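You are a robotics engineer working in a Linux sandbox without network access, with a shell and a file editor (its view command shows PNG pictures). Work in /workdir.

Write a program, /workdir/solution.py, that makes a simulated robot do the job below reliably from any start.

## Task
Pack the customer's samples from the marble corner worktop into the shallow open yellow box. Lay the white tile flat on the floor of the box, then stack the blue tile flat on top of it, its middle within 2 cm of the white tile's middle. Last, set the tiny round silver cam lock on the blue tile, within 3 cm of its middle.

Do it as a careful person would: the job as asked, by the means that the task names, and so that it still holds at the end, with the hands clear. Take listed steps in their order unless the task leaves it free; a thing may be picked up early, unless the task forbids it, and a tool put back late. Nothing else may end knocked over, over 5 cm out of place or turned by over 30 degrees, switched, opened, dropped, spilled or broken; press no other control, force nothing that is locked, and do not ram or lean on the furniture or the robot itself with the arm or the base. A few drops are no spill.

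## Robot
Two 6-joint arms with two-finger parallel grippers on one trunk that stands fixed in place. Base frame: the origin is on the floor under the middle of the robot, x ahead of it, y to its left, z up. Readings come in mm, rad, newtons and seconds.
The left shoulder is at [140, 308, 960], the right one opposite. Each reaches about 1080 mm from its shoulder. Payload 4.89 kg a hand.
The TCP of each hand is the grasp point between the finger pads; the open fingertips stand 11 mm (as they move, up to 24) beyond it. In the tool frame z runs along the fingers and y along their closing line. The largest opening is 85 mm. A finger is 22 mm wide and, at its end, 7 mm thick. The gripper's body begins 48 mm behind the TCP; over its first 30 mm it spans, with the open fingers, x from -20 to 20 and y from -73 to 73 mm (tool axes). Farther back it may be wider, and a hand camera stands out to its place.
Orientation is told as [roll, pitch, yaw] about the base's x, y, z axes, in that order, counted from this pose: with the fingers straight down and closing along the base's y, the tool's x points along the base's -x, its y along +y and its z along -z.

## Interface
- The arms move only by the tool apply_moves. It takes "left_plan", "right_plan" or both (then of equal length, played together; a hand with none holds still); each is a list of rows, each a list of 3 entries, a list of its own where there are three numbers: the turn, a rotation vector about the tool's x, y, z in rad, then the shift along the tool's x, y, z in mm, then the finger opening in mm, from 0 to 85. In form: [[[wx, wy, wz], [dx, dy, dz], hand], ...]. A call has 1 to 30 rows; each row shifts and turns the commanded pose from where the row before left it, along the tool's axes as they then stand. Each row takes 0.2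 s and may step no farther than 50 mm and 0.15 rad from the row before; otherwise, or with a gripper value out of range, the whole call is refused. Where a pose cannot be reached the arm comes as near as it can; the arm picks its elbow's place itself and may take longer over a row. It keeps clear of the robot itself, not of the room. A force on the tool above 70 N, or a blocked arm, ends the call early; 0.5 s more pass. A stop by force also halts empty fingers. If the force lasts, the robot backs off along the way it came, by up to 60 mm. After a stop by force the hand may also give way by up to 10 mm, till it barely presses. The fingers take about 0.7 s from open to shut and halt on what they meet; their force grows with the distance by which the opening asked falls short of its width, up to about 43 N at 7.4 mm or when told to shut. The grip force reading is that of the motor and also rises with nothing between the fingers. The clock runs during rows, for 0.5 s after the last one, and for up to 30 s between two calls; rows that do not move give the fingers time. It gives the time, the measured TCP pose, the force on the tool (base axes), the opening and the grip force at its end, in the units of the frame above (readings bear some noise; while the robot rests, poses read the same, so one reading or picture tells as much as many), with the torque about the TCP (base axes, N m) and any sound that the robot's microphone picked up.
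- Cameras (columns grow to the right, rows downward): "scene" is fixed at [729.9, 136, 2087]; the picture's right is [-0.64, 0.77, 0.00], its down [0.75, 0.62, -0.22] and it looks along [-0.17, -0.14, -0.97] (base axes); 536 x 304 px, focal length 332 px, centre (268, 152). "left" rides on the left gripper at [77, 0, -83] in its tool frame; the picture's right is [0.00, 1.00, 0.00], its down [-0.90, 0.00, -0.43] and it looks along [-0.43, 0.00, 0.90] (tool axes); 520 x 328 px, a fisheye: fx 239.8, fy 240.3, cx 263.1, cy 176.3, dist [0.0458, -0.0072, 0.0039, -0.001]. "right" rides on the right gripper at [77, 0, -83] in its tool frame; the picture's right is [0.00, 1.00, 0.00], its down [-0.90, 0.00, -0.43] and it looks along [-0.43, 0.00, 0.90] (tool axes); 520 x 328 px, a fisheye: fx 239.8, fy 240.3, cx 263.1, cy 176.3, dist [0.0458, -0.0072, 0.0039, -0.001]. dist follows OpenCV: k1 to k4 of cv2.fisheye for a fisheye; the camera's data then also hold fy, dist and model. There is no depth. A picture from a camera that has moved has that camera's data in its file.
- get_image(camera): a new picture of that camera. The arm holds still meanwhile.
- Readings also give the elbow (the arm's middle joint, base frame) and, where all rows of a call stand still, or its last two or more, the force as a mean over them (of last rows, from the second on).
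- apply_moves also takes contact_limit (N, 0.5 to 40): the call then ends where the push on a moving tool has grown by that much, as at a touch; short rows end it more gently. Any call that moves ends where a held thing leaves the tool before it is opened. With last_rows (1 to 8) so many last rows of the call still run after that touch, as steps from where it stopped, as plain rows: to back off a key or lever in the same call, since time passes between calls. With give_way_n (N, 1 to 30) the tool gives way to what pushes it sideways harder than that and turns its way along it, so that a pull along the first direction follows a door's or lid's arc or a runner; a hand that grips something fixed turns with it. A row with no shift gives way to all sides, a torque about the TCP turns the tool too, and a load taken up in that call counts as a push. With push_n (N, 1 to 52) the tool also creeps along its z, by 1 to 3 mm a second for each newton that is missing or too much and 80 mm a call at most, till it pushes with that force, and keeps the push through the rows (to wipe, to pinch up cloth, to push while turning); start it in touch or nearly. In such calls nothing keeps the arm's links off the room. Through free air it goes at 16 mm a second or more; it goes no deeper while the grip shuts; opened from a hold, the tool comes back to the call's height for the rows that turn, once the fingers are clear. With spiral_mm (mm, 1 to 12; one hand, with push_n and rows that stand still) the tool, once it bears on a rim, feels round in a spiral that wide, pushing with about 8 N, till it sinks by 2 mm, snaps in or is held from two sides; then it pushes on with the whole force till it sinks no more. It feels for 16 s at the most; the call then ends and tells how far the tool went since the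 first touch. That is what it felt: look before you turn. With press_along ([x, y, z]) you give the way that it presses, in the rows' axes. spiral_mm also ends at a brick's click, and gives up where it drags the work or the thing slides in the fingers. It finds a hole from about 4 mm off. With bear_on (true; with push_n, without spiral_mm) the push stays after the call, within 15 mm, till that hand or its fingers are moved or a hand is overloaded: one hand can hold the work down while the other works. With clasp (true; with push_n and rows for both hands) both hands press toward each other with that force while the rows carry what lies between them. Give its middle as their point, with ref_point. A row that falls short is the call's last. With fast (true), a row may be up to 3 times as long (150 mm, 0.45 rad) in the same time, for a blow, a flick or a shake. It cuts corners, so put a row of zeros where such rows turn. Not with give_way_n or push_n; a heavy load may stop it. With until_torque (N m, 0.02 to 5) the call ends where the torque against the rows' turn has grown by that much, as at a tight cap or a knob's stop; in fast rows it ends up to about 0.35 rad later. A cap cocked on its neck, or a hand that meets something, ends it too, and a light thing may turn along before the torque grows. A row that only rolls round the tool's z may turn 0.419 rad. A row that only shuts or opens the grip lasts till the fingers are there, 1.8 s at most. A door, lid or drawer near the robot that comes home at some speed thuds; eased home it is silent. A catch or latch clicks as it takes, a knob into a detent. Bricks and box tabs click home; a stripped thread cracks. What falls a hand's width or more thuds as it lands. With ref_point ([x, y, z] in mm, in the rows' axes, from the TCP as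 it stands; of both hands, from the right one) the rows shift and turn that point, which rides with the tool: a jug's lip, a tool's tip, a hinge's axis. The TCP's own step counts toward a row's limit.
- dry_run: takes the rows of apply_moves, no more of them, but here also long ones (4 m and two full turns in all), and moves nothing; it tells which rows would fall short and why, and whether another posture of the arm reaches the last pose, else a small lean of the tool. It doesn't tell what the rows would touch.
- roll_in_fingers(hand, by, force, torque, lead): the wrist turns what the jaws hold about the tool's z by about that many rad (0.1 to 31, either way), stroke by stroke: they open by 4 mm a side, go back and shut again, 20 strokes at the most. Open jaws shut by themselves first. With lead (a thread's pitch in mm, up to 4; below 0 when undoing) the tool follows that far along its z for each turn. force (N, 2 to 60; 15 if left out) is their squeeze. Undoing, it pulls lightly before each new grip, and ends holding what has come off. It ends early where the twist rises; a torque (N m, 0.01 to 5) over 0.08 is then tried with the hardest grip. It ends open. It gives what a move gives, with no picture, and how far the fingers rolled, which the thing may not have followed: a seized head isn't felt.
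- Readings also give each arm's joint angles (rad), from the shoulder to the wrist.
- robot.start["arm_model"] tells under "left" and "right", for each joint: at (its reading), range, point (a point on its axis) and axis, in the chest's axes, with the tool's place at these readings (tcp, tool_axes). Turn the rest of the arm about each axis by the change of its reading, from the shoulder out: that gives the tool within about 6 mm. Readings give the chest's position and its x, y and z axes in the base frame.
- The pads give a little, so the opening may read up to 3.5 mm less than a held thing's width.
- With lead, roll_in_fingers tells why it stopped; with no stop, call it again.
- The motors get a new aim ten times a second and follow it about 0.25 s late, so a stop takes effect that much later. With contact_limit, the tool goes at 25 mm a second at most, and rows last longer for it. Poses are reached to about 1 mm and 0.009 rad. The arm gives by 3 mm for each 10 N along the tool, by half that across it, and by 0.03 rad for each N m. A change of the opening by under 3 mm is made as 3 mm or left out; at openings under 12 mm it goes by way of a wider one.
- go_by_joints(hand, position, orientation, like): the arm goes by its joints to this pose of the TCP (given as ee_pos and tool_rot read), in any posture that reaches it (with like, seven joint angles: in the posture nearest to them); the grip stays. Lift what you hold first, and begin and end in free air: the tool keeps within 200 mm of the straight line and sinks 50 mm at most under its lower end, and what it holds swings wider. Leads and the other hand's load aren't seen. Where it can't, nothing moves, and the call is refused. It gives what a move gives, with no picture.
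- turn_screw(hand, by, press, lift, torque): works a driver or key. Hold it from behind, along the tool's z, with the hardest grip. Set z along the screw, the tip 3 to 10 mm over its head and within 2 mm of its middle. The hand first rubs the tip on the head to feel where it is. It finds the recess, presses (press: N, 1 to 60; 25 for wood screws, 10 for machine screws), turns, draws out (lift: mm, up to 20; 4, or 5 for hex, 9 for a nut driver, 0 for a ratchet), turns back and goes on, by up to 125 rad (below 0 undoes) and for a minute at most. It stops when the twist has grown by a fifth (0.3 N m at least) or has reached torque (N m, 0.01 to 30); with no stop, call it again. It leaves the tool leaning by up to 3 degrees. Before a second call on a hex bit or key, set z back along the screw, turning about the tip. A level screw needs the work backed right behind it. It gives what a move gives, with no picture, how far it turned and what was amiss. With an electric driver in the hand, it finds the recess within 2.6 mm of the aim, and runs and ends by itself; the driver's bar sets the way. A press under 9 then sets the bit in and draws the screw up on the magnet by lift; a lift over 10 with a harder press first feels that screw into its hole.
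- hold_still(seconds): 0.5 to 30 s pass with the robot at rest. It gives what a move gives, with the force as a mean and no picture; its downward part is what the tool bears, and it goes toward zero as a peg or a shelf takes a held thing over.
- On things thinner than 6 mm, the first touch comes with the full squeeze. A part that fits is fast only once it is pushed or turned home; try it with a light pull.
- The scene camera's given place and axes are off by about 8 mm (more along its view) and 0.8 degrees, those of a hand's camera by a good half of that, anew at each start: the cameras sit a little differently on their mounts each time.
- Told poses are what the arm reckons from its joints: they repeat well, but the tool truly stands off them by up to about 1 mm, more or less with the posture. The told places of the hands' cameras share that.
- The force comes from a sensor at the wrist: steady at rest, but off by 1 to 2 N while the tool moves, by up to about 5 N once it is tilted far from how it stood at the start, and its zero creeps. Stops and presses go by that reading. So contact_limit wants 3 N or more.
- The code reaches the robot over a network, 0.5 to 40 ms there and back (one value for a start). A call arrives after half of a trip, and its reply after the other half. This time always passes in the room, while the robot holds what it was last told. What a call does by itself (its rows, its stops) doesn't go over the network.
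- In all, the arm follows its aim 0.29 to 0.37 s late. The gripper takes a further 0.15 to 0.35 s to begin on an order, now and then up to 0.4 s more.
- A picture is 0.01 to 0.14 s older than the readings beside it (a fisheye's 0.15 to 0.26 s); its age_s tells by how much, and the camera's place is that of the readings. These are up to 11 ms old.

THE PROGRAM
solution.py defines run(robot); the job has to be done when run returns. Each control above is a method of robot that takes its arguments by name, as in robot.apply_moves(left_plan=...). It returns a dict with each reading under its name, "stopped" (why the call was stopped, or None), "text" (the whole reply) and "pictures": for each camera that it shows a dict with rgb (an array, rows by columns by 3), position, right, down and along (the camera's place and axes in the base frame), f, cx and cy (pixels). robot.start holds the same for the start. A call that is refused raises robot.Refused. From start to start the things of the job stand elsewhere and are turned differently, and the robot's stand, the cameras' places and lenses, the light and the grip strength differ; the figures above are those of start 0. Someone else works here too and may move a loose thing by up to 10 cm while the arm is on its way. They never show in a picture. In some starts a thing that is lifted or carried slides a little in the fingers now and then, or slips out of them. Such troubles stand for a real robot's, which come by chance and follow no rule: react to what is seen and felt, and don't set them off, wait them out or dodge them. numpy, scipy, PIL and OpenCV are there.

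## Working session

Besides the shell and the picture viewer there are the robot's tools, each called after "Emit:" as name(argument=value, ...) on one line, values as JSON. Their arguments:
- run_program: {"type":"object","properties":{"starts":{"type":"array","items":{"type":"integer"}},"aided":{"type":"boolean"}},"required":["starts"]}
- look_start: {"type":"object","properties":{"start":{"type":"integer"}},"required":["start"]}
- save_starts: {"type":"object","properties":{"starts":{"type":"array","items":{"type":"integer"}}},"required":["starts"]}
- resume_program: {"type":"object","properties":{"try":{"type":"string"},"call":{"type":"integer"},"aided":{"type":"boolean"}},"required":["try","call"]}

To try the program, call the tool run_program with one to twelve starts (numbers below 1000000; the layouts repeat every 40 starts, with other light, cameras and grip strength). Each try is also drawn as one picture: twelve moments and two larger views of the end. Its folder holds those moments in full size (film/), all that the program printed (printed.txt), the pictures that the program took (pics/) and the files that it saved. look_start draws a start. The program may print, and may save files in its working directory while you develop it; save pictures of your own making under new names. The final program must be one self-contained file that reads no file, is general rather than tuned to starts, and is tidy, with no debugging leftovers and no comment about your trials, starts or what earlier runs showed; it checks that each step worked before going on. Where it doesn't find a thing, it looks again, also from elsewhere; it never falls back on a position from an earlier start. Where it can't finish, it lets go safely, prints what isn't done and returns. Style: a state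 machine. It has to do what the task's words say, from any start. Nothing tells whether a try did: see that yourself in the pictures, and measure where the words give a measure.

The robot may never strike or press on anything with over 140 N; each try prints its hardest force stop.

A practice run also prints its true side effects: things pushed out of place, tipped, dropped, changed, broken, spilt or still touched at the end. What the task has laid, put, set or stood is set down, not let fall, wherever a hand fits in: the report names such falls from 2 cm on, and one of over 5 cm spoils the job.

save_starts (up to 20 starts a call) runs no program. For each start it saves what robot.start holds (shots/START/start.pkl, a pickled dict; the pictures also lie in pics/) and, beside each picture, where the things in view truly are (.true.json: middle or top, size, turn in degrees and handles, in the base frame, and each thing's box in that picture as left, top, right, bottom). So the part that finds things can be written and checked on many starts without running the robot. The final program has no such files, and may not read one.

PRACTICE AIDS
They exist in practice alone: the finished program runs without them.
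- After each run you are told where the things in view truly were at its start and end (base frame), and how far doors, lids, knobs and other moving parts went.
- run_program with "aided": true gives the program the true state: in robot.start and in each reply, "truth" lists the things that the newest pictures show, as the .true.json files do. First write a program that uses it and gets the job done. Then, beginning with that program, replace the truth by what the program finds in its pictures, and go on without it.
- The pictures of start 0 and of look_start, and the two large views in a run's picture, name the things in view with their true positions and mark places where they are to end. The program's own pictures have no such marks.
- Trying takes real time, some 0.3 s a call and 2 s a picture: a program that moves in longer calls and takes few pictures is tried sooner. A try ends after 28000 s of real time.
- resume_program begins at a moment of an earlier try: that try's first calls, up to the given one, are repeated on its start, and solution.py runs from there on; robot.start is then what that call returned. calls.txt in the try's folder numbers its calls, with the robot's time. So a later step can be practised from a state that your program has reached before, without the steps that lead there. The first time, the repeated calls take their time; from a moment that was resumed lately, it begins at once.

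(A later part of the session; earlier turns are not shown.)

View /workdir/dev/o.png

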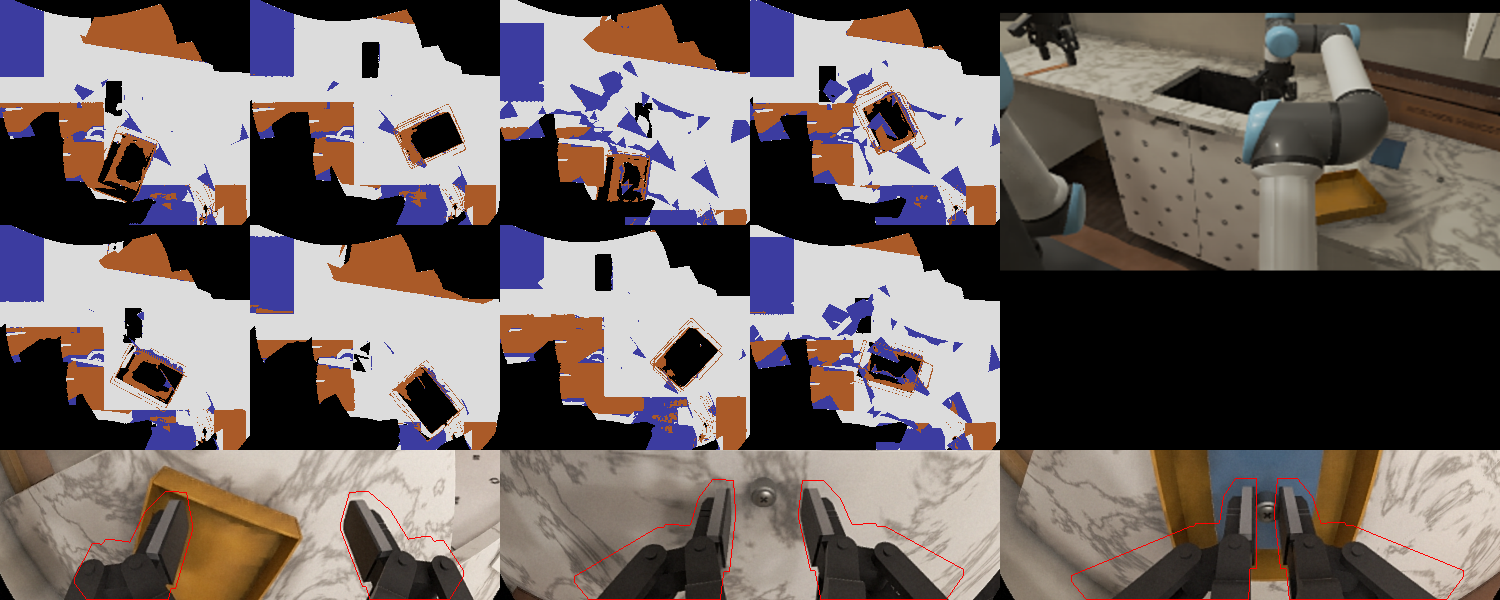

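```bash
cd /workdir && ls -la . dev && cat dev/aided.py
```

```text
.:
total 36
drwxr-xr-x  7 agent agent 4096 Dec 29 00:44 .
drwxr-xr-x 22 root  root  4096 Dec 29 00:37 ..
drwxr-xr-x  2 agent agent 4096 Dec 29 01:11 dev
drwxr-xr-x  2 agent agent 4096 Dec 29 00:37 pics
drwxr-xr-x 33 agent agent 4096 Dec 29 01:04 runs
drwxr-xr-x 22 agent agent 4096 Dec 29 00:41 shots
-rw-r--r--  1 agent agent 8052 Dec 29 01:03 solution.py
drwxr-xr-x  3 agent agent 4096 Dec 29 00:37 start0

dev:
total 7212
drwxr-xr-x 2 agent agent    4096 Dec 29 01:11 .
drwxr-xr-x 7 agent agent    4096 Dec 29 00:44 ..
-rw-r--r-- 1 agent agent    8052 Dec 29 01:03 aided.py
-rw-r--r-- 1 agent agent    1561 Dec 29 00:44 base.py
-rw-r--r-- 1 agent agent     992 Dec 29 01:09 ev.py
-rw-r--r-- 1 agent agent    4742 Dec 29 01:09 fit.py
-rw-r--r-- 1 agent agent    1101 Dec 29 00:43 geo.py
-rw-r--r-- 1 agent agent    1090 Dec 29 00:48 kin.py
-rw-r--r-- 1 agent agent 2698769 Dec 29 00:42 m0.png
-rw-r--r-- 1 agent agent 2750283 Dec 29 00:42 m10.png
-rw-r--r-- 1 agent agent    3086 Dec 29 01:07 mounts.pkl
-rw-r--r-- 1 agent agent    1385 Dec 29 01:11 mp.py
-rw-r--r-- 1 agent agent  617442 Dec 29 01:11 o.png
-rw-r--r-- 1 agent agent 1247255 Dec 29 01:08 o2.png
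-rw-r--r-- 1 agent agent     795 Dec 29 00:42 summ.py
-rw-r--r-- 1 agent agent    1184 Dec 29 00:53 truth.py
-rw-r--r-- 1 agent agent    5150 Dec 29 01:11 vis.py
import numpy as np, cv2, pickle, itertools
from scipy.spatial.transform import Rotation as Rot
rad=np.radians
R0=np.diag([-1.,1.,-1.])
def wrap(a,period=2*np.pi): return (a+period/2)%period-period/2
def heading(a): return np.array([np.cos(a),np.sin(a)])
def attitude(yaw,tilt):
    cy,sy,ct,st=np.cos(yaw),np.sin(yaw),np.cos(tilt),np.sin(tilt)
    return np.array([[-cy*ct,-sy,-cy*st],[-sy*ct,cy,-sy*st],[st,0,-ct]])
def tip(w): return np.interp(w,[0,14,30,50,75,85],[23.7,23.7,23.1,20.5,14.0,10.4])
def drop(w,tilt): return tip(w)*np.cos(tilt)+11*abs(np.sin(tilt))
LOG=[]; T={}
def print(*a):
    open('dev.txt','a').write(' '.join(str(x) for x in a)+'\n')
class Arm:
    def __init__(s,robot,h):
        s.robot=robot; s.h=h; s.r=start=robot.start; s.w=85.
        m=start['arm_model'][h]; pt=np.array(m['point'])+start['chest position']; ax=np.array(m['axis'])
        tcp=np.array(m['tcp'])+start['chest position']; z=np.array(m['tool_axes'])[2]
        n=ax[1]; flat=lambda v:np.linalg.norm(v-n*(v@n))
        s.base=pt[0]; s.span=flat(pt[3]-pt[1])+flat(pt[4]-pt[3]); s.link=abs((pt[6]-pt[5])@ax[5]); s.hand=(tcp-pt[5])@z; s.side=(pt[5]-pt[0])@n
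    def ik(s,q):
        R=attitude(q[3],q[4]); z=R[:,2]; w=q[:3]-s.hand*z-s.base
        az=np.arctan2(w[1],w[0])-np.arcsin(s.side/np.hypot(w[0],w[1]))
        n=np.array([-np.sin(az),np.cos(az),0]); a=np.cross(z,n); a/=np.linalg.norm(a)
        return az,s.span-np.linalg.norm(w-s.link*a-s.side*n),np.arctan2(a@R[:,1],-a@R[:,0])
    def ok(s,q,m=8): _,a,b=s.ik(q); return a>m and abs(b)<3.0
    def unwound(s,q):
        q=np.array(q,float); az=s.ik(q)[0]; q[3]=az+wrap(q[3]-az); return q
    def frame(s): return np.array(s.r[s.h+'_ee_pos'],float), Rot.from_euler('xyz',s.r[s.h+'_tool_rot']).as_matrix()@R0
    def pose(s):
        _,t,y=s.r[s.h+'_tool_rot']; return s.unwound([*s.r[s.h+'_ee_pos'],y,t])
    def go(s,goal,w=None,step=40.,turn=0.13,**k):
        if w is not None: s.w=float(w)
        a=s.pose(); b=s.unwound(goal); p,R=s.frame()
        n=max(1,int(np.ceil(max(np.linalg.norm(b[:3]-a[:3])/step,np.linalg.norm(b[3:]-a[3:])/turn))))
        rows=[]
        for i in range(1,n+1):
            q=a+(b-a)*i/n; R1=attitude(*q[3:])
            rows.append([Rot.from_matrix(R.T@R1).as_rotvec().tolist(),(R.T@(q[:3]-p)).tolist(),s.w]); p,R=q[:3],R1
        for i in range(0,n,30):
            s.r=s.robot.apply_moves(**{s.h+'_plan':rows[i:i+30]},**k)
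            if s.r['stopped']:
                if 'as was asked' not in s.r['stopped']: print('STOP',s.r['time_s'],s.r['stopped'],s.r[s.h+'_width'],s.r['text'].split('chest axes')[1][60:])
                break
        e=s.pose()-b
        if not s.r['stopped'] and np.abs(e[:3]).max()>2.5: print('short',np.round(b,2),np.round(e,2))
        return s.r['stopped']
    def shot(s,tag):
        s.r=s.robot.hold_still(seconds=0.5); g=s.robot.get_image(camera=s.h); upd(g['truth'])
        LOG.append(dict(tag=tag,hand=s.h,frame=s.frame(),width=s.r[s.h+'_width'],pic=g['pictures'][s.h],truth={k:dict(v) for k,v in T.items()},time=s.r['time_s']))
    def grip(s,w):
        s.w=float(w); s.r=s.robot.apply_moves(**{s.h+'_plan':[[[0,0,0],[0,0,0],s.w]]})
        return s.r[s.h+'_width']
def upd(tr):
    tiles=[t for t in tr if t['name']=='wall tile']; new={}
    if len(tiles)==2: new['white'],new['blue']=tiles
    elif tiles:
        t=tiles[0]; c=[k for k in('white','blue') if k in T]
        new[min(c,key=lambda k:np.linalg.norm(np.subtract(T[k]['centre'],t['centre']))) if len(c)==2 else 'white' if t['centre'][1]>-5 else 'blue']=t
    for t in tr:
        if t['name']=='cam lock': new['lock']=t
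        if t['name']=='kit tray' and 'centre' in t: new['box']=t
    T.update(new)
def xya(k): t=T[k]; return np.array([*t['centre'][:2],rad(t['yaw']+(0 if k=='box' else 90))])
def show(): return {k:(v['centre'],v['yaw'],v['tilt']) for k,v in T.items()}
def grasp_pose(t,f,tilt,off,z,w=75):
    yaw=t[2]+f; xy=t[:2]+heading(yaw)*(off+tip(w)*np.sin(tilt))
    return np.array([*xy,z+drop(w,tilt),yaw,tilt])
def plan(a,t,w,yaws,offs):
    best=None
    for f,tilt,off in itertools.product(yaws,(0,-10,10,-20,20,-25,25,30,35),offs):
        q=grasp_pose(t,f,rad(tilt),off,930,w)
        if a.ok(q+[0,0,15,0,0]):
            c=abs(tilt)/10+abs(off)/15+abs(a.ik(q)[2])*0.2
            if best is None or c<best[0]: best=(c,f,rad(tilt),off)
    return best
def back(q,d): return q-np.r_[attitude(*q[3:])[:,2]*d,0,0]
def run(robot):
    upd(robot.start['truth'])
    a=Arm(robot,'right'); b=Arm(robot,'left')
    q=b.pose()
    if q[1]<450: b.go([430,510,q[2],0,0])
    a.r=b.r; q=a.pose(); a.go([q[0],q[1],1035,0,0])
    for x,y,z,yaw,tilt in [(570,-330,1040,-20,10),(660,-330,1030,50,0),(620,-330,1045,110,15),(550,-350,1055,160,25),(720,-330,1055,160,25),(780,-110,1055,170,25),(870,20,1055,175,28)]:
        a.go([x,y,z,rad(yaw),rad(tilt)]); a.shot('survey')
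    print(show())
    for k,level in (('white',934),('blue',942),('lock',950)):
        if k!='lock' and T['white']['centre'][0]>760 and k=='blue': level=934
      
        for attempt in range(3):
            t=xya(k); w=14 if k=='lock' else 75; op=40 if k=='lock' else 85
            g=plan(a,t,w,np.arange(8)*np.pi/4,[0]) if k=='lock' else plan(a,t,w,(0,np.pi),(0,15,30,45,-15,-30,-45))
            if g is None:
                print(k,'out of reach')
                az=np.arctan2(t[1]+420,t[0]-60); q=np.array([*(a.base[:2]+heading(az)*min(965,np.linalg.norm(t[:2]-a.base[:2])-50)),1020,az+rad(155),rad(33)])
                a.go(q,85); a.shot('look '+k); break
            q=grasp_pose(t,*g[1:],930,w); h=back(q,80); cur=a.pose()
            a.go([cur[0],cur[1],max(cur[2],1020),cur[3],cur[4]],85)
            mid=(a.pose()+a.unwound(h))/2; mid[2]=1030
            if not a.ok(mid): mid[:2]=720,-200; mid[4]=0
            a.go(mid); a.go(h); a.shot('look '+k)
            if T[k]['tilt']>2 or T[k]['centre'][2]<925: break
            if np.linalg.norm(xya(k)[:2]-t[:2])>2: print('moved',k,t,xya(k)); continue
            a.go(q+[0,0,15,0,0],op); a.grip(op); a.shot('close '+k)
            if np.linalg.norm(xya(k)[:2]-t[:2])>2: print('moved late',k,t,xya(k)); a.go(h); continue
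            a.go(q-[0,0,12,0,0],step=4,contact_limit=4); z=a.pose()[2]-drop(op,g[2])
            a.go(grasp_pose(t,*g[1:],z+0.7,w)); wd=a.grip(0 if k=='lock' else 55)
            print(k,'grasp',np.round(g,2),'floor',round(z,1),'width',wd,a.r['right_grasp_force'],a.r['right_force'])
            if a.go(a.pose()+[0,0,20,0,0],step=10): a.go(h,85); a.shot('slip '+k); print(show()); continue
            a.shot('held '+k); print('  held',T[k]['centre'],T[k]['yaw'],T[k]['tilt'],a.r['right_force'],a.r['right_ft_torque'],a.r['right_width'])
            bx=xya('box')
            opts=[a.unwound(grasp_pose(bx,f,g[2],g[3],978,w)) for f in ((0,np.pi) if k!='lock' else np.arange(4)*np.pi/2)]
            over=min((o for o in opts if a.ok(o)),key=lambda o:abs(o[3]-a.pose()[3]))
            via=(a.pose()+over)/2; via[2]=over[2]; via[1]=min(via[1],-200); via[0]=760 if t[1]>-120 else via[0]; v0=back(a.pose(),28); v1=v0.copy(); v1[0]=min(v1[0],790); v1[2]=over[2]
            lost=False
            for p in (v0,v1,via,over):
                if a.go(p,step=25,turn=0.1): lost=True; break
            if lost:
                q=a.pose(); q[2]=1030; a.go(q,85); a.shot('slip '+k); print(show()); continue
            a.shot('over '+k) ; print('  over',T[k]['centre'],T[k]['yaw'],T[k]['tilt'],a.r['right_width'],'box moved' if np.linalg.norm(xya('box')[:2]-bx[:2])>2 else '')
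            bx=xya('box'); over[:2]=grasp_pose(bx,over[3]-bx[2],g[2],g[3],978,w)[:2]; over[3]=over[3]+wrap(bx[2]-over[3],np.pi/2)
            a.go(over); a.go(over-[0,0,55,0,0],step=4,contact_limit=4); print('  down at',round(a.pose()[2]-drop(w,g[2]),1),a.r['right_force'])
            a.grip(35 if k=='lock' else 84); q=a.pose(); a.go(q+[0,0,45,0,0],step=15); q[2]=1030; a.go(q,85); a.shot('placed '+k); print('  placed',T[k]['centre'],T[k]['yaw'],T[k]['tilt'],bx[:2])
            break
    pickle.dump(LOG,open('log.pkl','wb'))
```

```bash
cd /workdir && cat dev/vis.py && cat dev/fit.py
```

```text
import numpy as np, cv2, pickle, glob, itertools
from scipy.spatial.transform import Rotation as Rot
from scipy.optimize import least_squares
from scipy import ndimage
rad=np.radians
def tip(w): return np.interp(w,[0,14,30,50,75,85],[23.7,23.7,23.1,20.5,14.0,10.4])
def wrap(a,period=2*np.pi): return (a+period/2)%period-period/2
def heading(a): return np.array([np.cos(a),np.sin(a)])
class View:
    def __init__(s,l,mount):
        p=l['pic']; s.l=l; s.rgb=p['rgb']; s.mount=mount
        s.told=np.array(p['position'],float),np.array([p['right'],p['down'],p['along']]).T
        s.f=np.array([p['f'],p['fy']]); s.c=np.array([p['cx'],p['cy']]); s.k=np.array(p['dist'])
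        s.tcp,s.R=l['frame']; s.w=l['width']
        s.gray=np.log(cv2.cvtColor(s.rgb,cv2.COLOR_RGB2GRAY).astype(np.float32)+8)
        s.clear=s.mask()
    def pose(s,m=None):
        m=s.mount if m is None else m; o,R=s.told
        return o+R@m[:3],R@Rot.from_rotvec(m[3:6]).as_matrix()
    def project(s,P):
        o,R=s.pose(); q=(P-o)@R; r=np.hypot(q[...,0],q[...,1])+1e-9; t=np.arctan2(r,q[...,2]); t2=t*t; k=s.k
        d=t*(1+t2*(k[0]+t2*(k[1]+t2*(k[2]+t2*k[3]))))/r
        return (s.c+s.f*q[...,:2]*d[...,None]).astype(np.float32)
    def mask(s):
        h,w=s.gray.shape; v,u=np.mgrid[:h,:w]
        m=(np.hypot((u-s.c[0])/s.f[0],(v-s.c[1])/s.f[1])<1.1).astype(np.uint8)
        hand=np.zeros_like(m); t=tip(s.w); g=s.w/2
        for side in(-1,1):
            for half,part in ((11,[(g,t),(g+8,t),(g+13,t-16),(g+13,t-38),(g,t-38)]),(14,[(g+3,t-38),(g+22,t-38),(g+24,t-58),(g+3,t-58)]),(19,[(g+12,t-47),(g+22,t-45),(64,-50),(45,-60),(g+5,-60)])):
                P=np.array([(x,side*y,z) for x in(-half,half) for y,z in part])
                cv2.fillConvexPoly(hand,cv2.convexHull(np.round(s.project(s.tcp+P@s.R.T)).astype(np.int32)),1)
        s.hand=cv2.dilate(hand,np.ones((7,7),np.uint8))
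        return m*(1-s.hand)
    def sample(s,img,P,border=0):
        uv=s.project(P); return cv2.remap(img,uv[...,0],uv[...,1],cv2.INTER_LINEAR,borderValue=border)
def grid(x0,x1,y0,y1,res,z):
    X,Y=np.meshgrid(np.arange(x0,x1,res),np.arange(y0,y1,res),indexing='ij'); return np.stack([X,Y,np.full_like(X,z,float)],-1).astype(float)
def load(d):
    mount=np.zeros(7); mount[6]=930
    return [View(l,mount) for l in pickle.load(open(d+'/log.pkl','rb'))],mount
def pale(v):
    rgb=cv2.GaussianBlur(v.rgb,(0,0),1.0).astype(np.float32)+1
    return ((rgb.min(2)/rgb.max(2)>0.68)&(rgb.max(2)>60)&(v.clear>0)).astype(np.uint8)
def calibrate(views,mount,verbose=False):
    for search in (14,4):
        G=grid(350,1150,-680,250,1.5,mount[6]); H=14; O=[]
        for v in views:
            o,_=v.pose(); g=v.sample(v.gray,G); ok=(v.sample(pale(v)*255,G)>250)&(np.linalg.norm(G[...,:2]-o[:2],axis=-1)<1.25*(o[2]-mount[6]))
            O.append((cv2.GaussianBlur(g,(0,0),0.8)-cv2.GaussianBlur(g,(0,0),4),cv2.erode(ok.astype(np.uint8),np.ones((2*H+1,)*2,np.uint8),borderValue=0)))
        M=[]
        for i,j in itertools.combinations(range(len(views)),2):
            both=O[i][1]&O[j][1]; b=H+search; both[:b]=both[-b:]=0; both[:,:b]=both[:,-b:]=0
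            pts=cv2.goodFeaturesToTrack(O[i][0],50,0.05,12,mask=both,blockSize=9)
            for u,w in ([] if pts is None else pts[:,0].astype(int)):
                c=cv2.matchTemplate(O[j][0][w-b:w+b+1,u-b:u+b+1],O[i][0][w-H:w+H+1,u-H:u+H+1],cv2.TM_CCOEFF_NORMED)
                r,q=np.unravel_index(c.argmax(),c.shape)
                if c[r,q]<0.7 or min(r,q)==0 or max(r,q)==2*search: continue
                pk=lambda a:0.5*(a[0]-a[2])/(a[0]-2*a[1]+a[2]-1e-9)
                d=np.array([r+pk(c[r-1:r+2,q])-search,q+pk(c[r,q-1:q+2])-search,0])*1.5
                (oi,Ri),(oj,Rj)=views[i].pose(),views[j].pose()
                M.append((i,j,(G[w,u]-oi)@Ri,(G[w,u]+d-oj)@Rj))
        I,J,A,B=(np.array(x) for x in zip(*M))
        def res(m):
            o,R=(np.array(x) for x in zip(*[v.pose(m) for v in views]))
            def hit(K,D):
                d=np.einsum('nij,nj->ni',R[K],D); return o[K,:2]+d[:,:2]*((m[6]-o[K,2])/d[:,2])[:,None]
            return np.r_[(hit(I,A)-hit(J,B)).ravel(),m[:3]/5,m[3:6]/0.01]
        r=least_squares(res,mount,loss='cauchy',f_scale=1.0,x_scale=[1,1,1,.005,.005,.005,1]); mount[:]=r.x
        e=r.fun[:-6].reshape(-1,2)
    if verbose:
        for i,j in sorted(set(zip(I,J))): print('   ',i,j,((I==i)&(J==j)).sum(),np.round(np.median(e[(I==i)&(J==j)],0),1),end=';')
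    return len(M),np.median(np.linalg.norm(e,axis=1))
MOUNTS=None
def loadc(d):
    V,m=load(d); m[:]=pickle.load(open('/workdir/dev/mounts.pkl','rb'))[d]
    for v in V: v.clear=v.mask()
    return V,m
def tr(v,k):
    t=v.l['truth'][k]; return np.array([*t['centre'][:2],rad(t['yaw']+(0 if k=='box' else 90))])
def patch(c,hl,hw,res,z):
    a,b=np.meshgrid(np.arange(-hl,hl+res/2,res),np.arange(-hw,hw+res/2,res),indexing='ij'); u=heading(c[2])
    return np.stack([c[0]+a*u[0]-b*u[1],c[1]+a*u[1]+b*u[0],np.full_like(a,z,float)],-1)
def sheet(ims,n,path):
    ims=ims+[np.zeros_like(ims[0])]*(-len(ims)%n)
    cv2.imwrite(path,np.vstack([np.hstack(ims[i:i+n]) for i in range(0,len(ims),n)])[...,::-1])
from vis import *
from functools import cached_property
from collections import namedtuple
def ramp(x,a,b): return np.clip((x-a)/(b-a),0,1)
def blur(x,s): return cv2.GaussianBlur(x,(0,0),s)
def layers(v):
    if not hasattr(v,'L'):
        r,g,b=cv2.split(np.log(blur(v.rgb.astype(np.float32),0.7)+8))
        blue=ramp(b-r,0.12,0.32); yellow=ramp(2*g-r-b,0.17,0.42)
        colour=np.maximum(np.maximum(r,g),b)-np.minimum(np.minimum(r,g),b)
        vein=ramp(np.abs(blur(g,1.0)-blur(g,2.5)),0.002,0.015)
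        level=np.percentile(g[v.clear>0],85)
        odd=np.maximum(ramp(colour,0.33,0.5),ramp(level-g,0.6,0.9))
        c=v.clear.astype(np.float32)
        v.L={'white':cv2.merge([b/0.10,2*np.maximum(vein,odd),c]),'blue':cv2.merge([blue*1.5,0.5*(1-blue),c]),'box':cv2.merge([yellow*1.5,0.5*(1-yellow),c]),
             'lock':cv2.merge([-(g+2*np.maximum(colour-0.3,0))/0.35,np.maximum(blue,yellow),c])}
    return v.L
class Shape:
    def __init__(s,name,l,w,h,round_=False):
        s.name=name; s.size=np.array([l,w,h],float)
        if round_:
            s.n=heading(np.arange(16)*np.pi/8).T; s.p=s.n*l/2; s.inner=s.n[::4]*2
        else:
            a=np.linspace(-1,1,14)*(l/2-4); b=np.linspace(-1,1,7)*(w/2-4)
            s.p=np.array([(x,k*w/2) for k in(-1,1) for x in a]+[(k*l/2,y) for k in(-1,1) for y in b])
            s.n=np.array([(0,k) for k in(-1,1) for x in a]+[(k,0) for k in(-1,1) for y in b],float)
            s.inner=np.array([(x,y) for x in np.linspace(-1,1,9)*(l/2-7) for y in np.linspace(-1,1,5)*(w/2-7)])
            if name=='box': s.inner=(s.p-2*s.n)[::3]
S={'white':Shape('white',150,75,8),'blue':Shape('blue',150,75,8),'box':Shape('box',200,140,35),'lock':Shape('lock',14,14,12,True)}
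def axes(P): return Rot.from_euler('ZYX',P[...,3:6]).as_matrix()
def score(sh,P,views,gap,detail=False):
    R=axes(P).astype(np.float32); c=P[:,None,:3].astype(np.float32); h=sh.size[2]
    X,Y,Z=R[:,None,:,0],R[:,None,:,1],R[:,None,:,2]
    lay=lambda p:X*p[None,:,:1].astype(np.float32)+Y*p[None,:,1:].astype(np.float32)
    rim=c+lay(sh.p); n=lay(sh.n); face=c+lay(sh.inner)+Z*h
    e=we=f=wf=0
    for v in views:
        o=v.pose()[0]; img=layers(v)[sh.name]
        hidden=((o-rim)*n).sum(-1,keepdims=True)<0
        p=rim+Z*h*(hidden|(sh.name=='white'))
        a,b,i=v.sample(img,p-gap*n),v.sample(img,p+gap*n),v.sample(img,face)
        d=o-c; r=np.linalg.norm(d,axis=-1); w0=np.minimum((220/r)**2,1.5)*ramp(d[...,2]/r,0.35,0.6)
        w=a[...,2]*b[...,2]*w0; e=e+w*np.clip(a[...,0]-b[...,0],-0.3,1); we=we+w
        w=i[...,2]*w0; f=f+w*i[...,1]; wf=wf+w
    e=(e/(we+0.15)).mean(1); f=((f+0.05*0.5)/(wf+0.05)).mean(1)
    return (e,f) if detail else e-f
def refine(sh,p,views,spread,rng,n=150,rounds=8):
    P=p[None]; spread=np.array(spread,float)
    for k,gap in enumerate(np.geomspace(max(spread[0]*0.6,2.),1.5,rounds)):
        P=np.vstack([P,P[rng.integers(len(P),size=n)]+rng.normal(size=(n,6))*spread*0.68**k])
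        s=score(sh,P,views,gap); P=P[np.argsort(-s)[:10]]
    p=P.mean(0); return p,score(sh,p[None],views,2.0)[0]
def search(sh,views,centre,reach,z,rng,keep=4):
    lock=sh.name=='lock'; step=2.5 if lock else 6 if sh.name!='box' else 10
    G=grid(centre[0]-reach,centre[0]+reach,centre[1]-reach,centre[1]+reach,step,z+sh.size[2]*(0.5 if lock else 1))
    f=w=0
    for v in views:
        i=v.sample(layers(v)[sh.name],G); d=v.pose()[0]-G; r=np.linalg.norm(d,axis=-1); k=i[...,2]*np.minimum((220/r)**2,1.5)*ramp(d[...,2]/r,0.35,0.6)
        f=f+k*i[...,0 if lock else 1]; w=w+k
        if lock: f=f-k*blur(i[...,0]*i[...,2],4)/(blur(i[...,2].copy(),4)+1e-3)
    if lock:
        m=-blur((f/(w+0.2)).astype(np.float32),1.2); seeds=(m==ndimage.minimum_filter(m,5))&(m<-0.12); seeds=ndimage.binary_dilation(seeds)
    else:
        k=int(sh.size[1]*(0.9 if sh.name=='box' else 0.7)/step)|1
        m=cv2.blur((f+0.02)/(w+0.02),(k,k)); seeds=m<(0.45 if sh.name=='white' else 0.35)
    idx=np.argwhere(seeds); idx=idx[np.argsort(m[seeds])[:3000 if lock else 500]]
    if not len(idx): return []
    yaws=[0] if lock else np.arange(0,np.pi,rad(6))
    P=np.array([(*G[i,j,:2],z,a,0,0) for i,j in idx for a in yaws])
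    s=np.concatenate([score(sh,Q,views,2 if lock else step*0.7) for Q in np.array_split(P,len(P)//4000+1)])
    out=[]
    while len(out)<keep and np.isfinite(s.max()):
        p=P[s.argmax()]; out.append(refine(sh,p,views,(step*.6,step*.6,0,0 if lock else 0.05,0,0),rng))
        s[(np.linalg.norm(P[:,:2]-p[:2],axis=1)<sh.size[1]*(1.5 if lock else 0.4))&(np.abs(wrap(P[:,3]-p[3],np.pi))<0.35)]=-np.inf
    return sorted(out,key=lambda x:-x[1])
def err(p,t):
    u=heading(t[2]); d=p[:2]-t[:2]; return np.round([d@u,d[1]*u[0]-d[0]*u[1],np.degrees(wrap(p[3]-t[2],np.pi))],1)
```

```bash
cd /workdir && cat dev/ev.py dev/mp.py dev/truth.py; nproc; free -g
```

```text
import sys,time; sys.path.insert(0,'dev')
from fit import *
np.set_printoptions(suppress=True,linewidth=200)
rng=np.random.default_rng(0)
for k in sys.argv[1].split(','):
  for d in sorted(glob.glob(sys.argv[2])):
    V,m=loadc(d); t0=time.time(); t=tr(V[6],k)
    out=search(S[k],V[:7],(740,-220),420,m[6],rng,5 if k=='lock' else 4)
    far=[o for o in out if np.linalg.norm(o[0][:2]-t[:2])>15]
    s=f"{k} {d[14:]} {out[0][1]:.2f} {err(out[0][0],t)[:2 if k=='lock' else 3]} false {far[0][1]:.2f} {np.round(far[0][0][:2])}" if far else f"{k} {d[14:]} {out[0][1]:.2f} {err(out[0][0],t)}"
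    for tag in('look ','close '):
        L=[v for v in V if v.l['tag']==tag+k][:1]
        if L:
            t=tr(L[0],k); out=search(S[k],L,t[:2],130,m[6],rng,3)
            far=[o for o in out if np.linalg.norm(o[0][:2]-t[:2])>15]
            s+=f" | {out[0][1]:.2f} {err(out[0][0],t)[:2 if k=='lock' else 3]} {far[0][1] if far else 0:.2f}" if out else ' | none'
    print(s,f'{time.time()-t0:.0f}s')
import sys,time; sys.path.insert(0,'dev')
from fit import *
ims=[]
for d in sorted(glob.glob('runs/007*'))[:8]:
    V,m=loadc(d); G=grid(300,1200,-700,300,4,m[6]); W=Pl=B=D=0
    for v in V[:7]:
        r,g,b=cv2.split(np.log(blur(v.rgb.astype(np.float32),1.5)+8)); level=np.percentile(g[v.clear>0],85)
        thing=np.maximum(ramp(b-r,0.12,0.32),ramp(2*g-r-b,0.17,0.42)); brown=ramp(r-b,0.36,0.46); dark=ramp(level-g,0.8,1.0)
        i=v.sample(cv2.merge([brown,dark,v.clear*(thing<0.2).astype(np.float32)]),G); dd=v.pose()[0]-G; w=i[...,2]*(dd[...,2]/np.linalg.norm(dd,axis=-1)>0.45)
        W=W+w; B=np.maximum(B,w*i[...,0]); D=np.maximum(D,w*i[...,1])
    im=np.zeros(G.shape[:2]+(3,),np.uint8); im[W>0.5]=220; im[D>0.5]=(60,60,160); im[B>0.5]=(170,90,40); ims.append(im[::-1,::-1].copy())
V,m=loadc('runs/007_start42'); f=[]
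for t in ('survey','close lock','over lock'):
    v=[v for v in V if v.l['tag']==t][0]; im=v.rgb.copy(); cv2.drawContours(im,cv2.findContours(v.hand,cv2.RETR_LIST,cv2.CHAIN_APPROX_NONE)[0],-1,(255,0,0),1); f.append(im[178:,10:510])
top=np.vstack([np.hstack(ims[:4]),np.hstack(ims[4:])]); fl=cv2.imread('runs/007_start47/film/'+sorted(__import__('os').listdir('runs/007_start47/film'))[3])[...,::-1]
top=np.hstack([top,np.vstack([cv2.resize(fl,(500,284)),np.zeros((166,500,3),np.uint8)])])
cv2.imwrite('dev/o.png',np.vstack([top,np.hstack(f)])[...,::-1])
import json, numpy as np, re
LAY={0:[(895,3,66),(794,-235,-90),(788,-474),(591,-308,62)],1:[(820,72,-90),(659,-152,-90),(668,-296),(509,-397,-141)],
2:[(930,65,130),(1001,-116,-90),(865,-260),(665,-436,137)],3:[(925,47,63),(750,-74,-90),(639,-465),(448,-218,119)],
4:[(858,22,-165),(834,-156,-90),(753,-263),(622,-274,74)],5:[(1025,45,62),(750,-206,-90),(683,-459),(529,-309,57)],
6:[(987,49,75),(764,-230,-90),(586,-345),None],7:[(752,53,67),(755,-292,-90),(677,-431),(477,-210,132)],
8:[(947,44,-105),(849,-77,-90),(667,-456),(698,-280,147)],9:[(839,84,-20),(839,-159,-90),(772,-219),(742,-361,-27)],
10:[(894,66,-75),(904,-158,-90),(819,-418),(624,-338,-52)],11:[(940,76,-96),(786,-154,-90),(599,-183),(691,-342,-166)],
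12:[(851,97,-4),(934,-56,-90),None,None],13:[(844,52,171),(785,-161,-90),(697,-244),(639,-343,179)],
14:[(833,43,159),(862,-118,-90),(800,-209),(561,-418,127)],15:[(949,27,-138),(630,-151,-90),(511,-443),(650,-376,-78)],
16:[(905,48,108),(802,-159,-90),(668,-390),(546,-226,159)],17:[(909,67,-114),(953,-183,-90),(807,-158),(645,-412,115)],
18:[(964,36,-82),(717,-276,-90),(665,-459),(475,-219,172)],19:[(1034,38,175),(861,-15,-90),(768,-422),(708,-257,-153)]}
2
               total        used        free      shared  buff/cache   available
Mem:               3           0           3           0           0           3
Swap:              0           0           0
```

View /workdir/dev/m0.png

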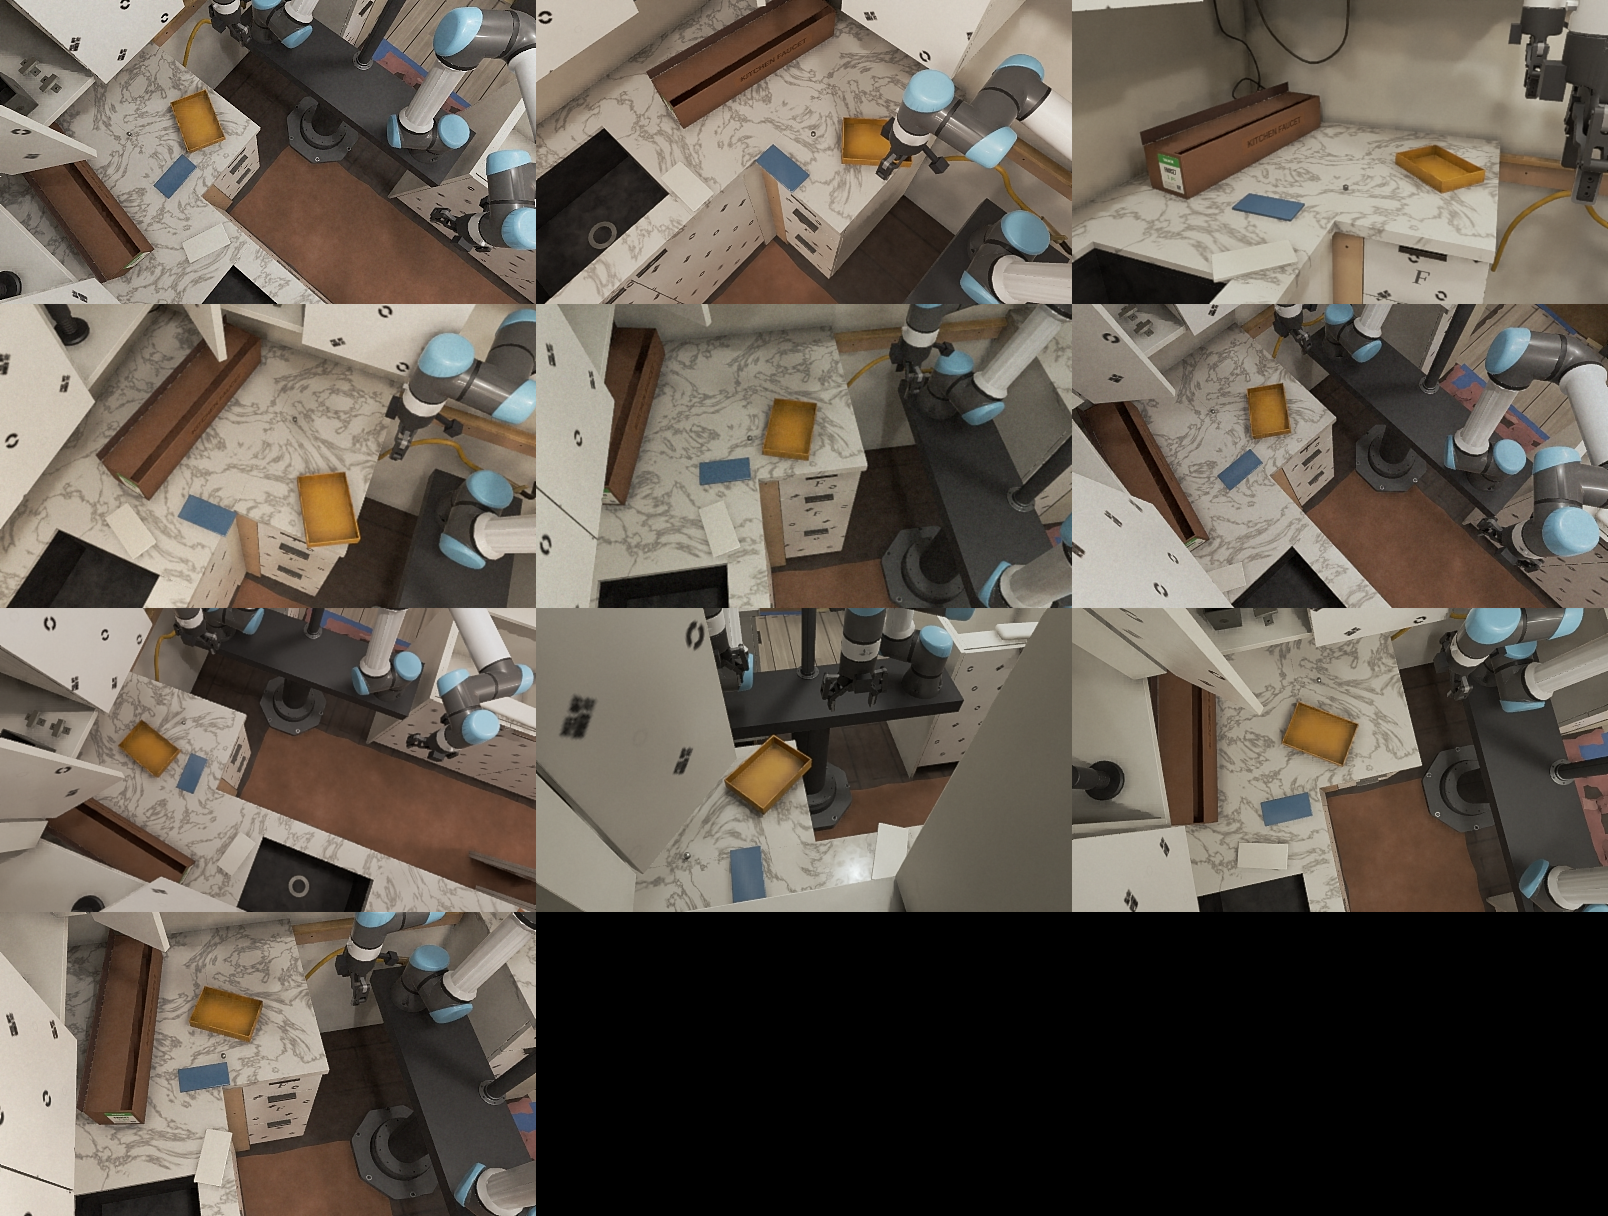

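View /workdir/dev/o.png

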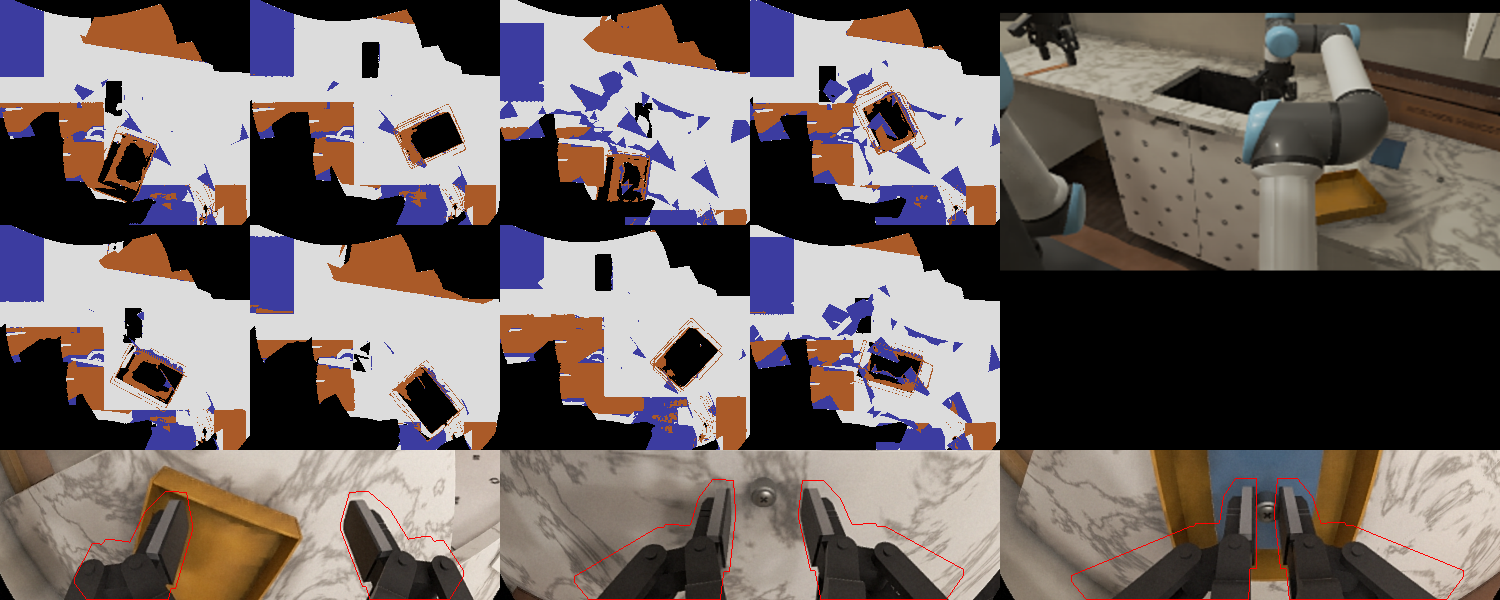

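```bash
cd /workdir && ls runs runs/007_start47 runs/007_start47/film; cat runs/007_start47/calls.txt | head -40; cat runs/007_start47/dev.txt; cat shots/3/pics/*scene*.true.json 2>/dev/null | head -c 3000; ls shots/3 shots/3/pics
```

```text
runs:
002_start0
003_start19
004_start19
005_start0
005_start1
005_start2
005_start3
006_start10
006_start11
006_start12
006_start13
006_start14
006_start15
006_start4
006_start5
006_start6
006_start7
006_start8
006_start9
007_start16
007_start17
007_start18
007_start19
007_start40
007_start41
007_start42
007_start44
007_start46
007_start47
007_start50
007_start52

runs/007_start47:
calls.txt
dev.txt
film
film.png
log.pkl
pics
printed.txt
solution.py

runs/007_start47/film:
00_0s.png
01_14s.png
02_28s.png
03_34s.png
04_45s.png
05_56s.png
06_67s.png
07_79s.png
08_91s.png
09_97s.png
10_109s.png
11_120s.png
1 1.7 s apply_moves
2 3.5 s apply_moves
3 4.5 s hold_still
4 4.6 s get_image
5 7.2 s apply_moves
6 8.3 s hold_still
7 8.3 s get_image
8 10.8 s apply_moves
9 11.8 s hold_still
10 11.8 s get_image
11 13.9 s apply_moves
12 14.9 s hold_still
13 14.9 s get_image
14 16.6 s apply_moves
15 17.6 s hold_still
16 17.7 s get_image
17 20.4 s apply_moves
18 21.4 s hold_still
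19 21.5 s get_image
20 22.9 s apply_moves
21 24.0 s hold_still
22 24.0 s get_image
23 24.9 s apply_moves
24 28.4 s apply_moves
25 32.9 s apply_moves
26 33.9 s hold_still
27 33.9 s get_image
28 35.0 s apply_moves
29 35.9 s apply_moves
30 36.9 s hold_still
31 36.9 s get_image
32 38.9 s apply_moves
33 39.7 s apply_moves
34 41.0 s apply_moves
35 42.0 s apply_moves
36 43.1 s hold_still
37 43.1 s get_image
38 44.3 s apply_moves
39 45.1 s apply_moves
40 48.0 s apply_moves
{'white': ([752.0, 53.0, 934.0], 67.0, 0), 'blue': ([755.0, -292.0, 934.0], -90.0, 0), 'lock': ([677.0, -431.0, 936.0], 37.0, 0), 'box': ([477.0, -210.0, 947.0], 132.0, 0)}
STOP 28.4 stopped in row 14 (right hand): the arm was blocked; the commanded pose is now the measured one 85.2 -0.0001, 1.0]]
stops so far: 1
stopped in row 14 (right hand): the arm was blocked; the commanded pose is now the measured one
white grasp [0.17 3.14 0.   0.  ] floor 930.4 width 75.2 33.8 [-0.5, -0.3, 0.9]
  held [752.0, 53.0, 954.0] 67.0 1 [0.6, 0.4, -2.2] [-0.06, 0.09, -0.02] 75.2
  over [477.0, -209.0, 980.0] 42.0 0 75.2 
  down at 935.6 [-1.3, -0.7, 2.5]
  placed [478.0, -211.0, 938.0] 42.0 0 [ 477. -210.]
blue grasp [0. 0. 0. 0.] floor 930.7 width 75.2 33.5 [0.9, 1.2, -0.7]
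  held [755.0, -292.0, 954.0] -90.0 0 [0.1, 0.3, -2.1] [-0.04, 0.02, -0.02] 75.2
  over [478.0, -211.0, 980.0] -138.0 1 75.2 
  down at 943.2 [0.5, 0.3, 0.1]
  placed [478.0, -210.0, 946.0] -138.0 0 [ 477. -210.]
lock grasp [0.02 3.93 0.   0.  ] floor 930.7 width 14.0 33.4 [0.0, 0.2, -0.5]
  held [677.0, -432.0, 957.0] 37.0 0 [0.5, 0.6, -0.6] [-0.08, 0.1, -0.02] 14.0
  over [478.0, -211.0, 984.0] -3.0 1 14.0 
  down at 950.9 [0.1, -0.3, 0.5]
  placed [477.0, -210.0, 956.0] -3.0 0 [ 477. -210.]
{"time_s": 0.0, "things": [{"name": "wall tile", "centre": [925.0, 47.0, 934.0], "size": [75.0, 150.0, 8.0], "yaw": 63.0, "tilt": 0, "foot_top_z": [930.0, 938.0], "box": [105, 198, 157, 256]}, {"name": "kit tray", "top": [448.0, -218.0, 934.0], "size": [184.0, 124.0], "yaw": 119.0}, {"name": "wall tile", "centre": [750.0, -74.0, 934.0], "size": [75.0, 150.0, 8.0], "yaw": -90.0, "tilt": 0, "foot_top_z": [930.0, 938.0], "box": [177, 190, 237, 233]}, {"name": "cam lock", "centre": [639.0, -465.0, 936.0], "size": [14.0, 14.0, 12.0], "yaw": 17.0, "tilt": 0, "foot_top_z": [930.0, 942.0]}, {"name": "kit tray", "centre": [448.0, -218.0, 947.0], "size": [200.0, 140.0, 35.0], "yaw": 119.0, "tilt": 0, "foot_top_z": [930.0, 965.0], "box": [297, 167, 360, 244]}]}shots/3:
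pics
start.pkl

shots/3/pics:
000_left.json
000_left.png
000_left.true.json
000_right.json
000_right.png
000_right.true.json
000_scene.json
000_scene.png
000_scene.true.json
```

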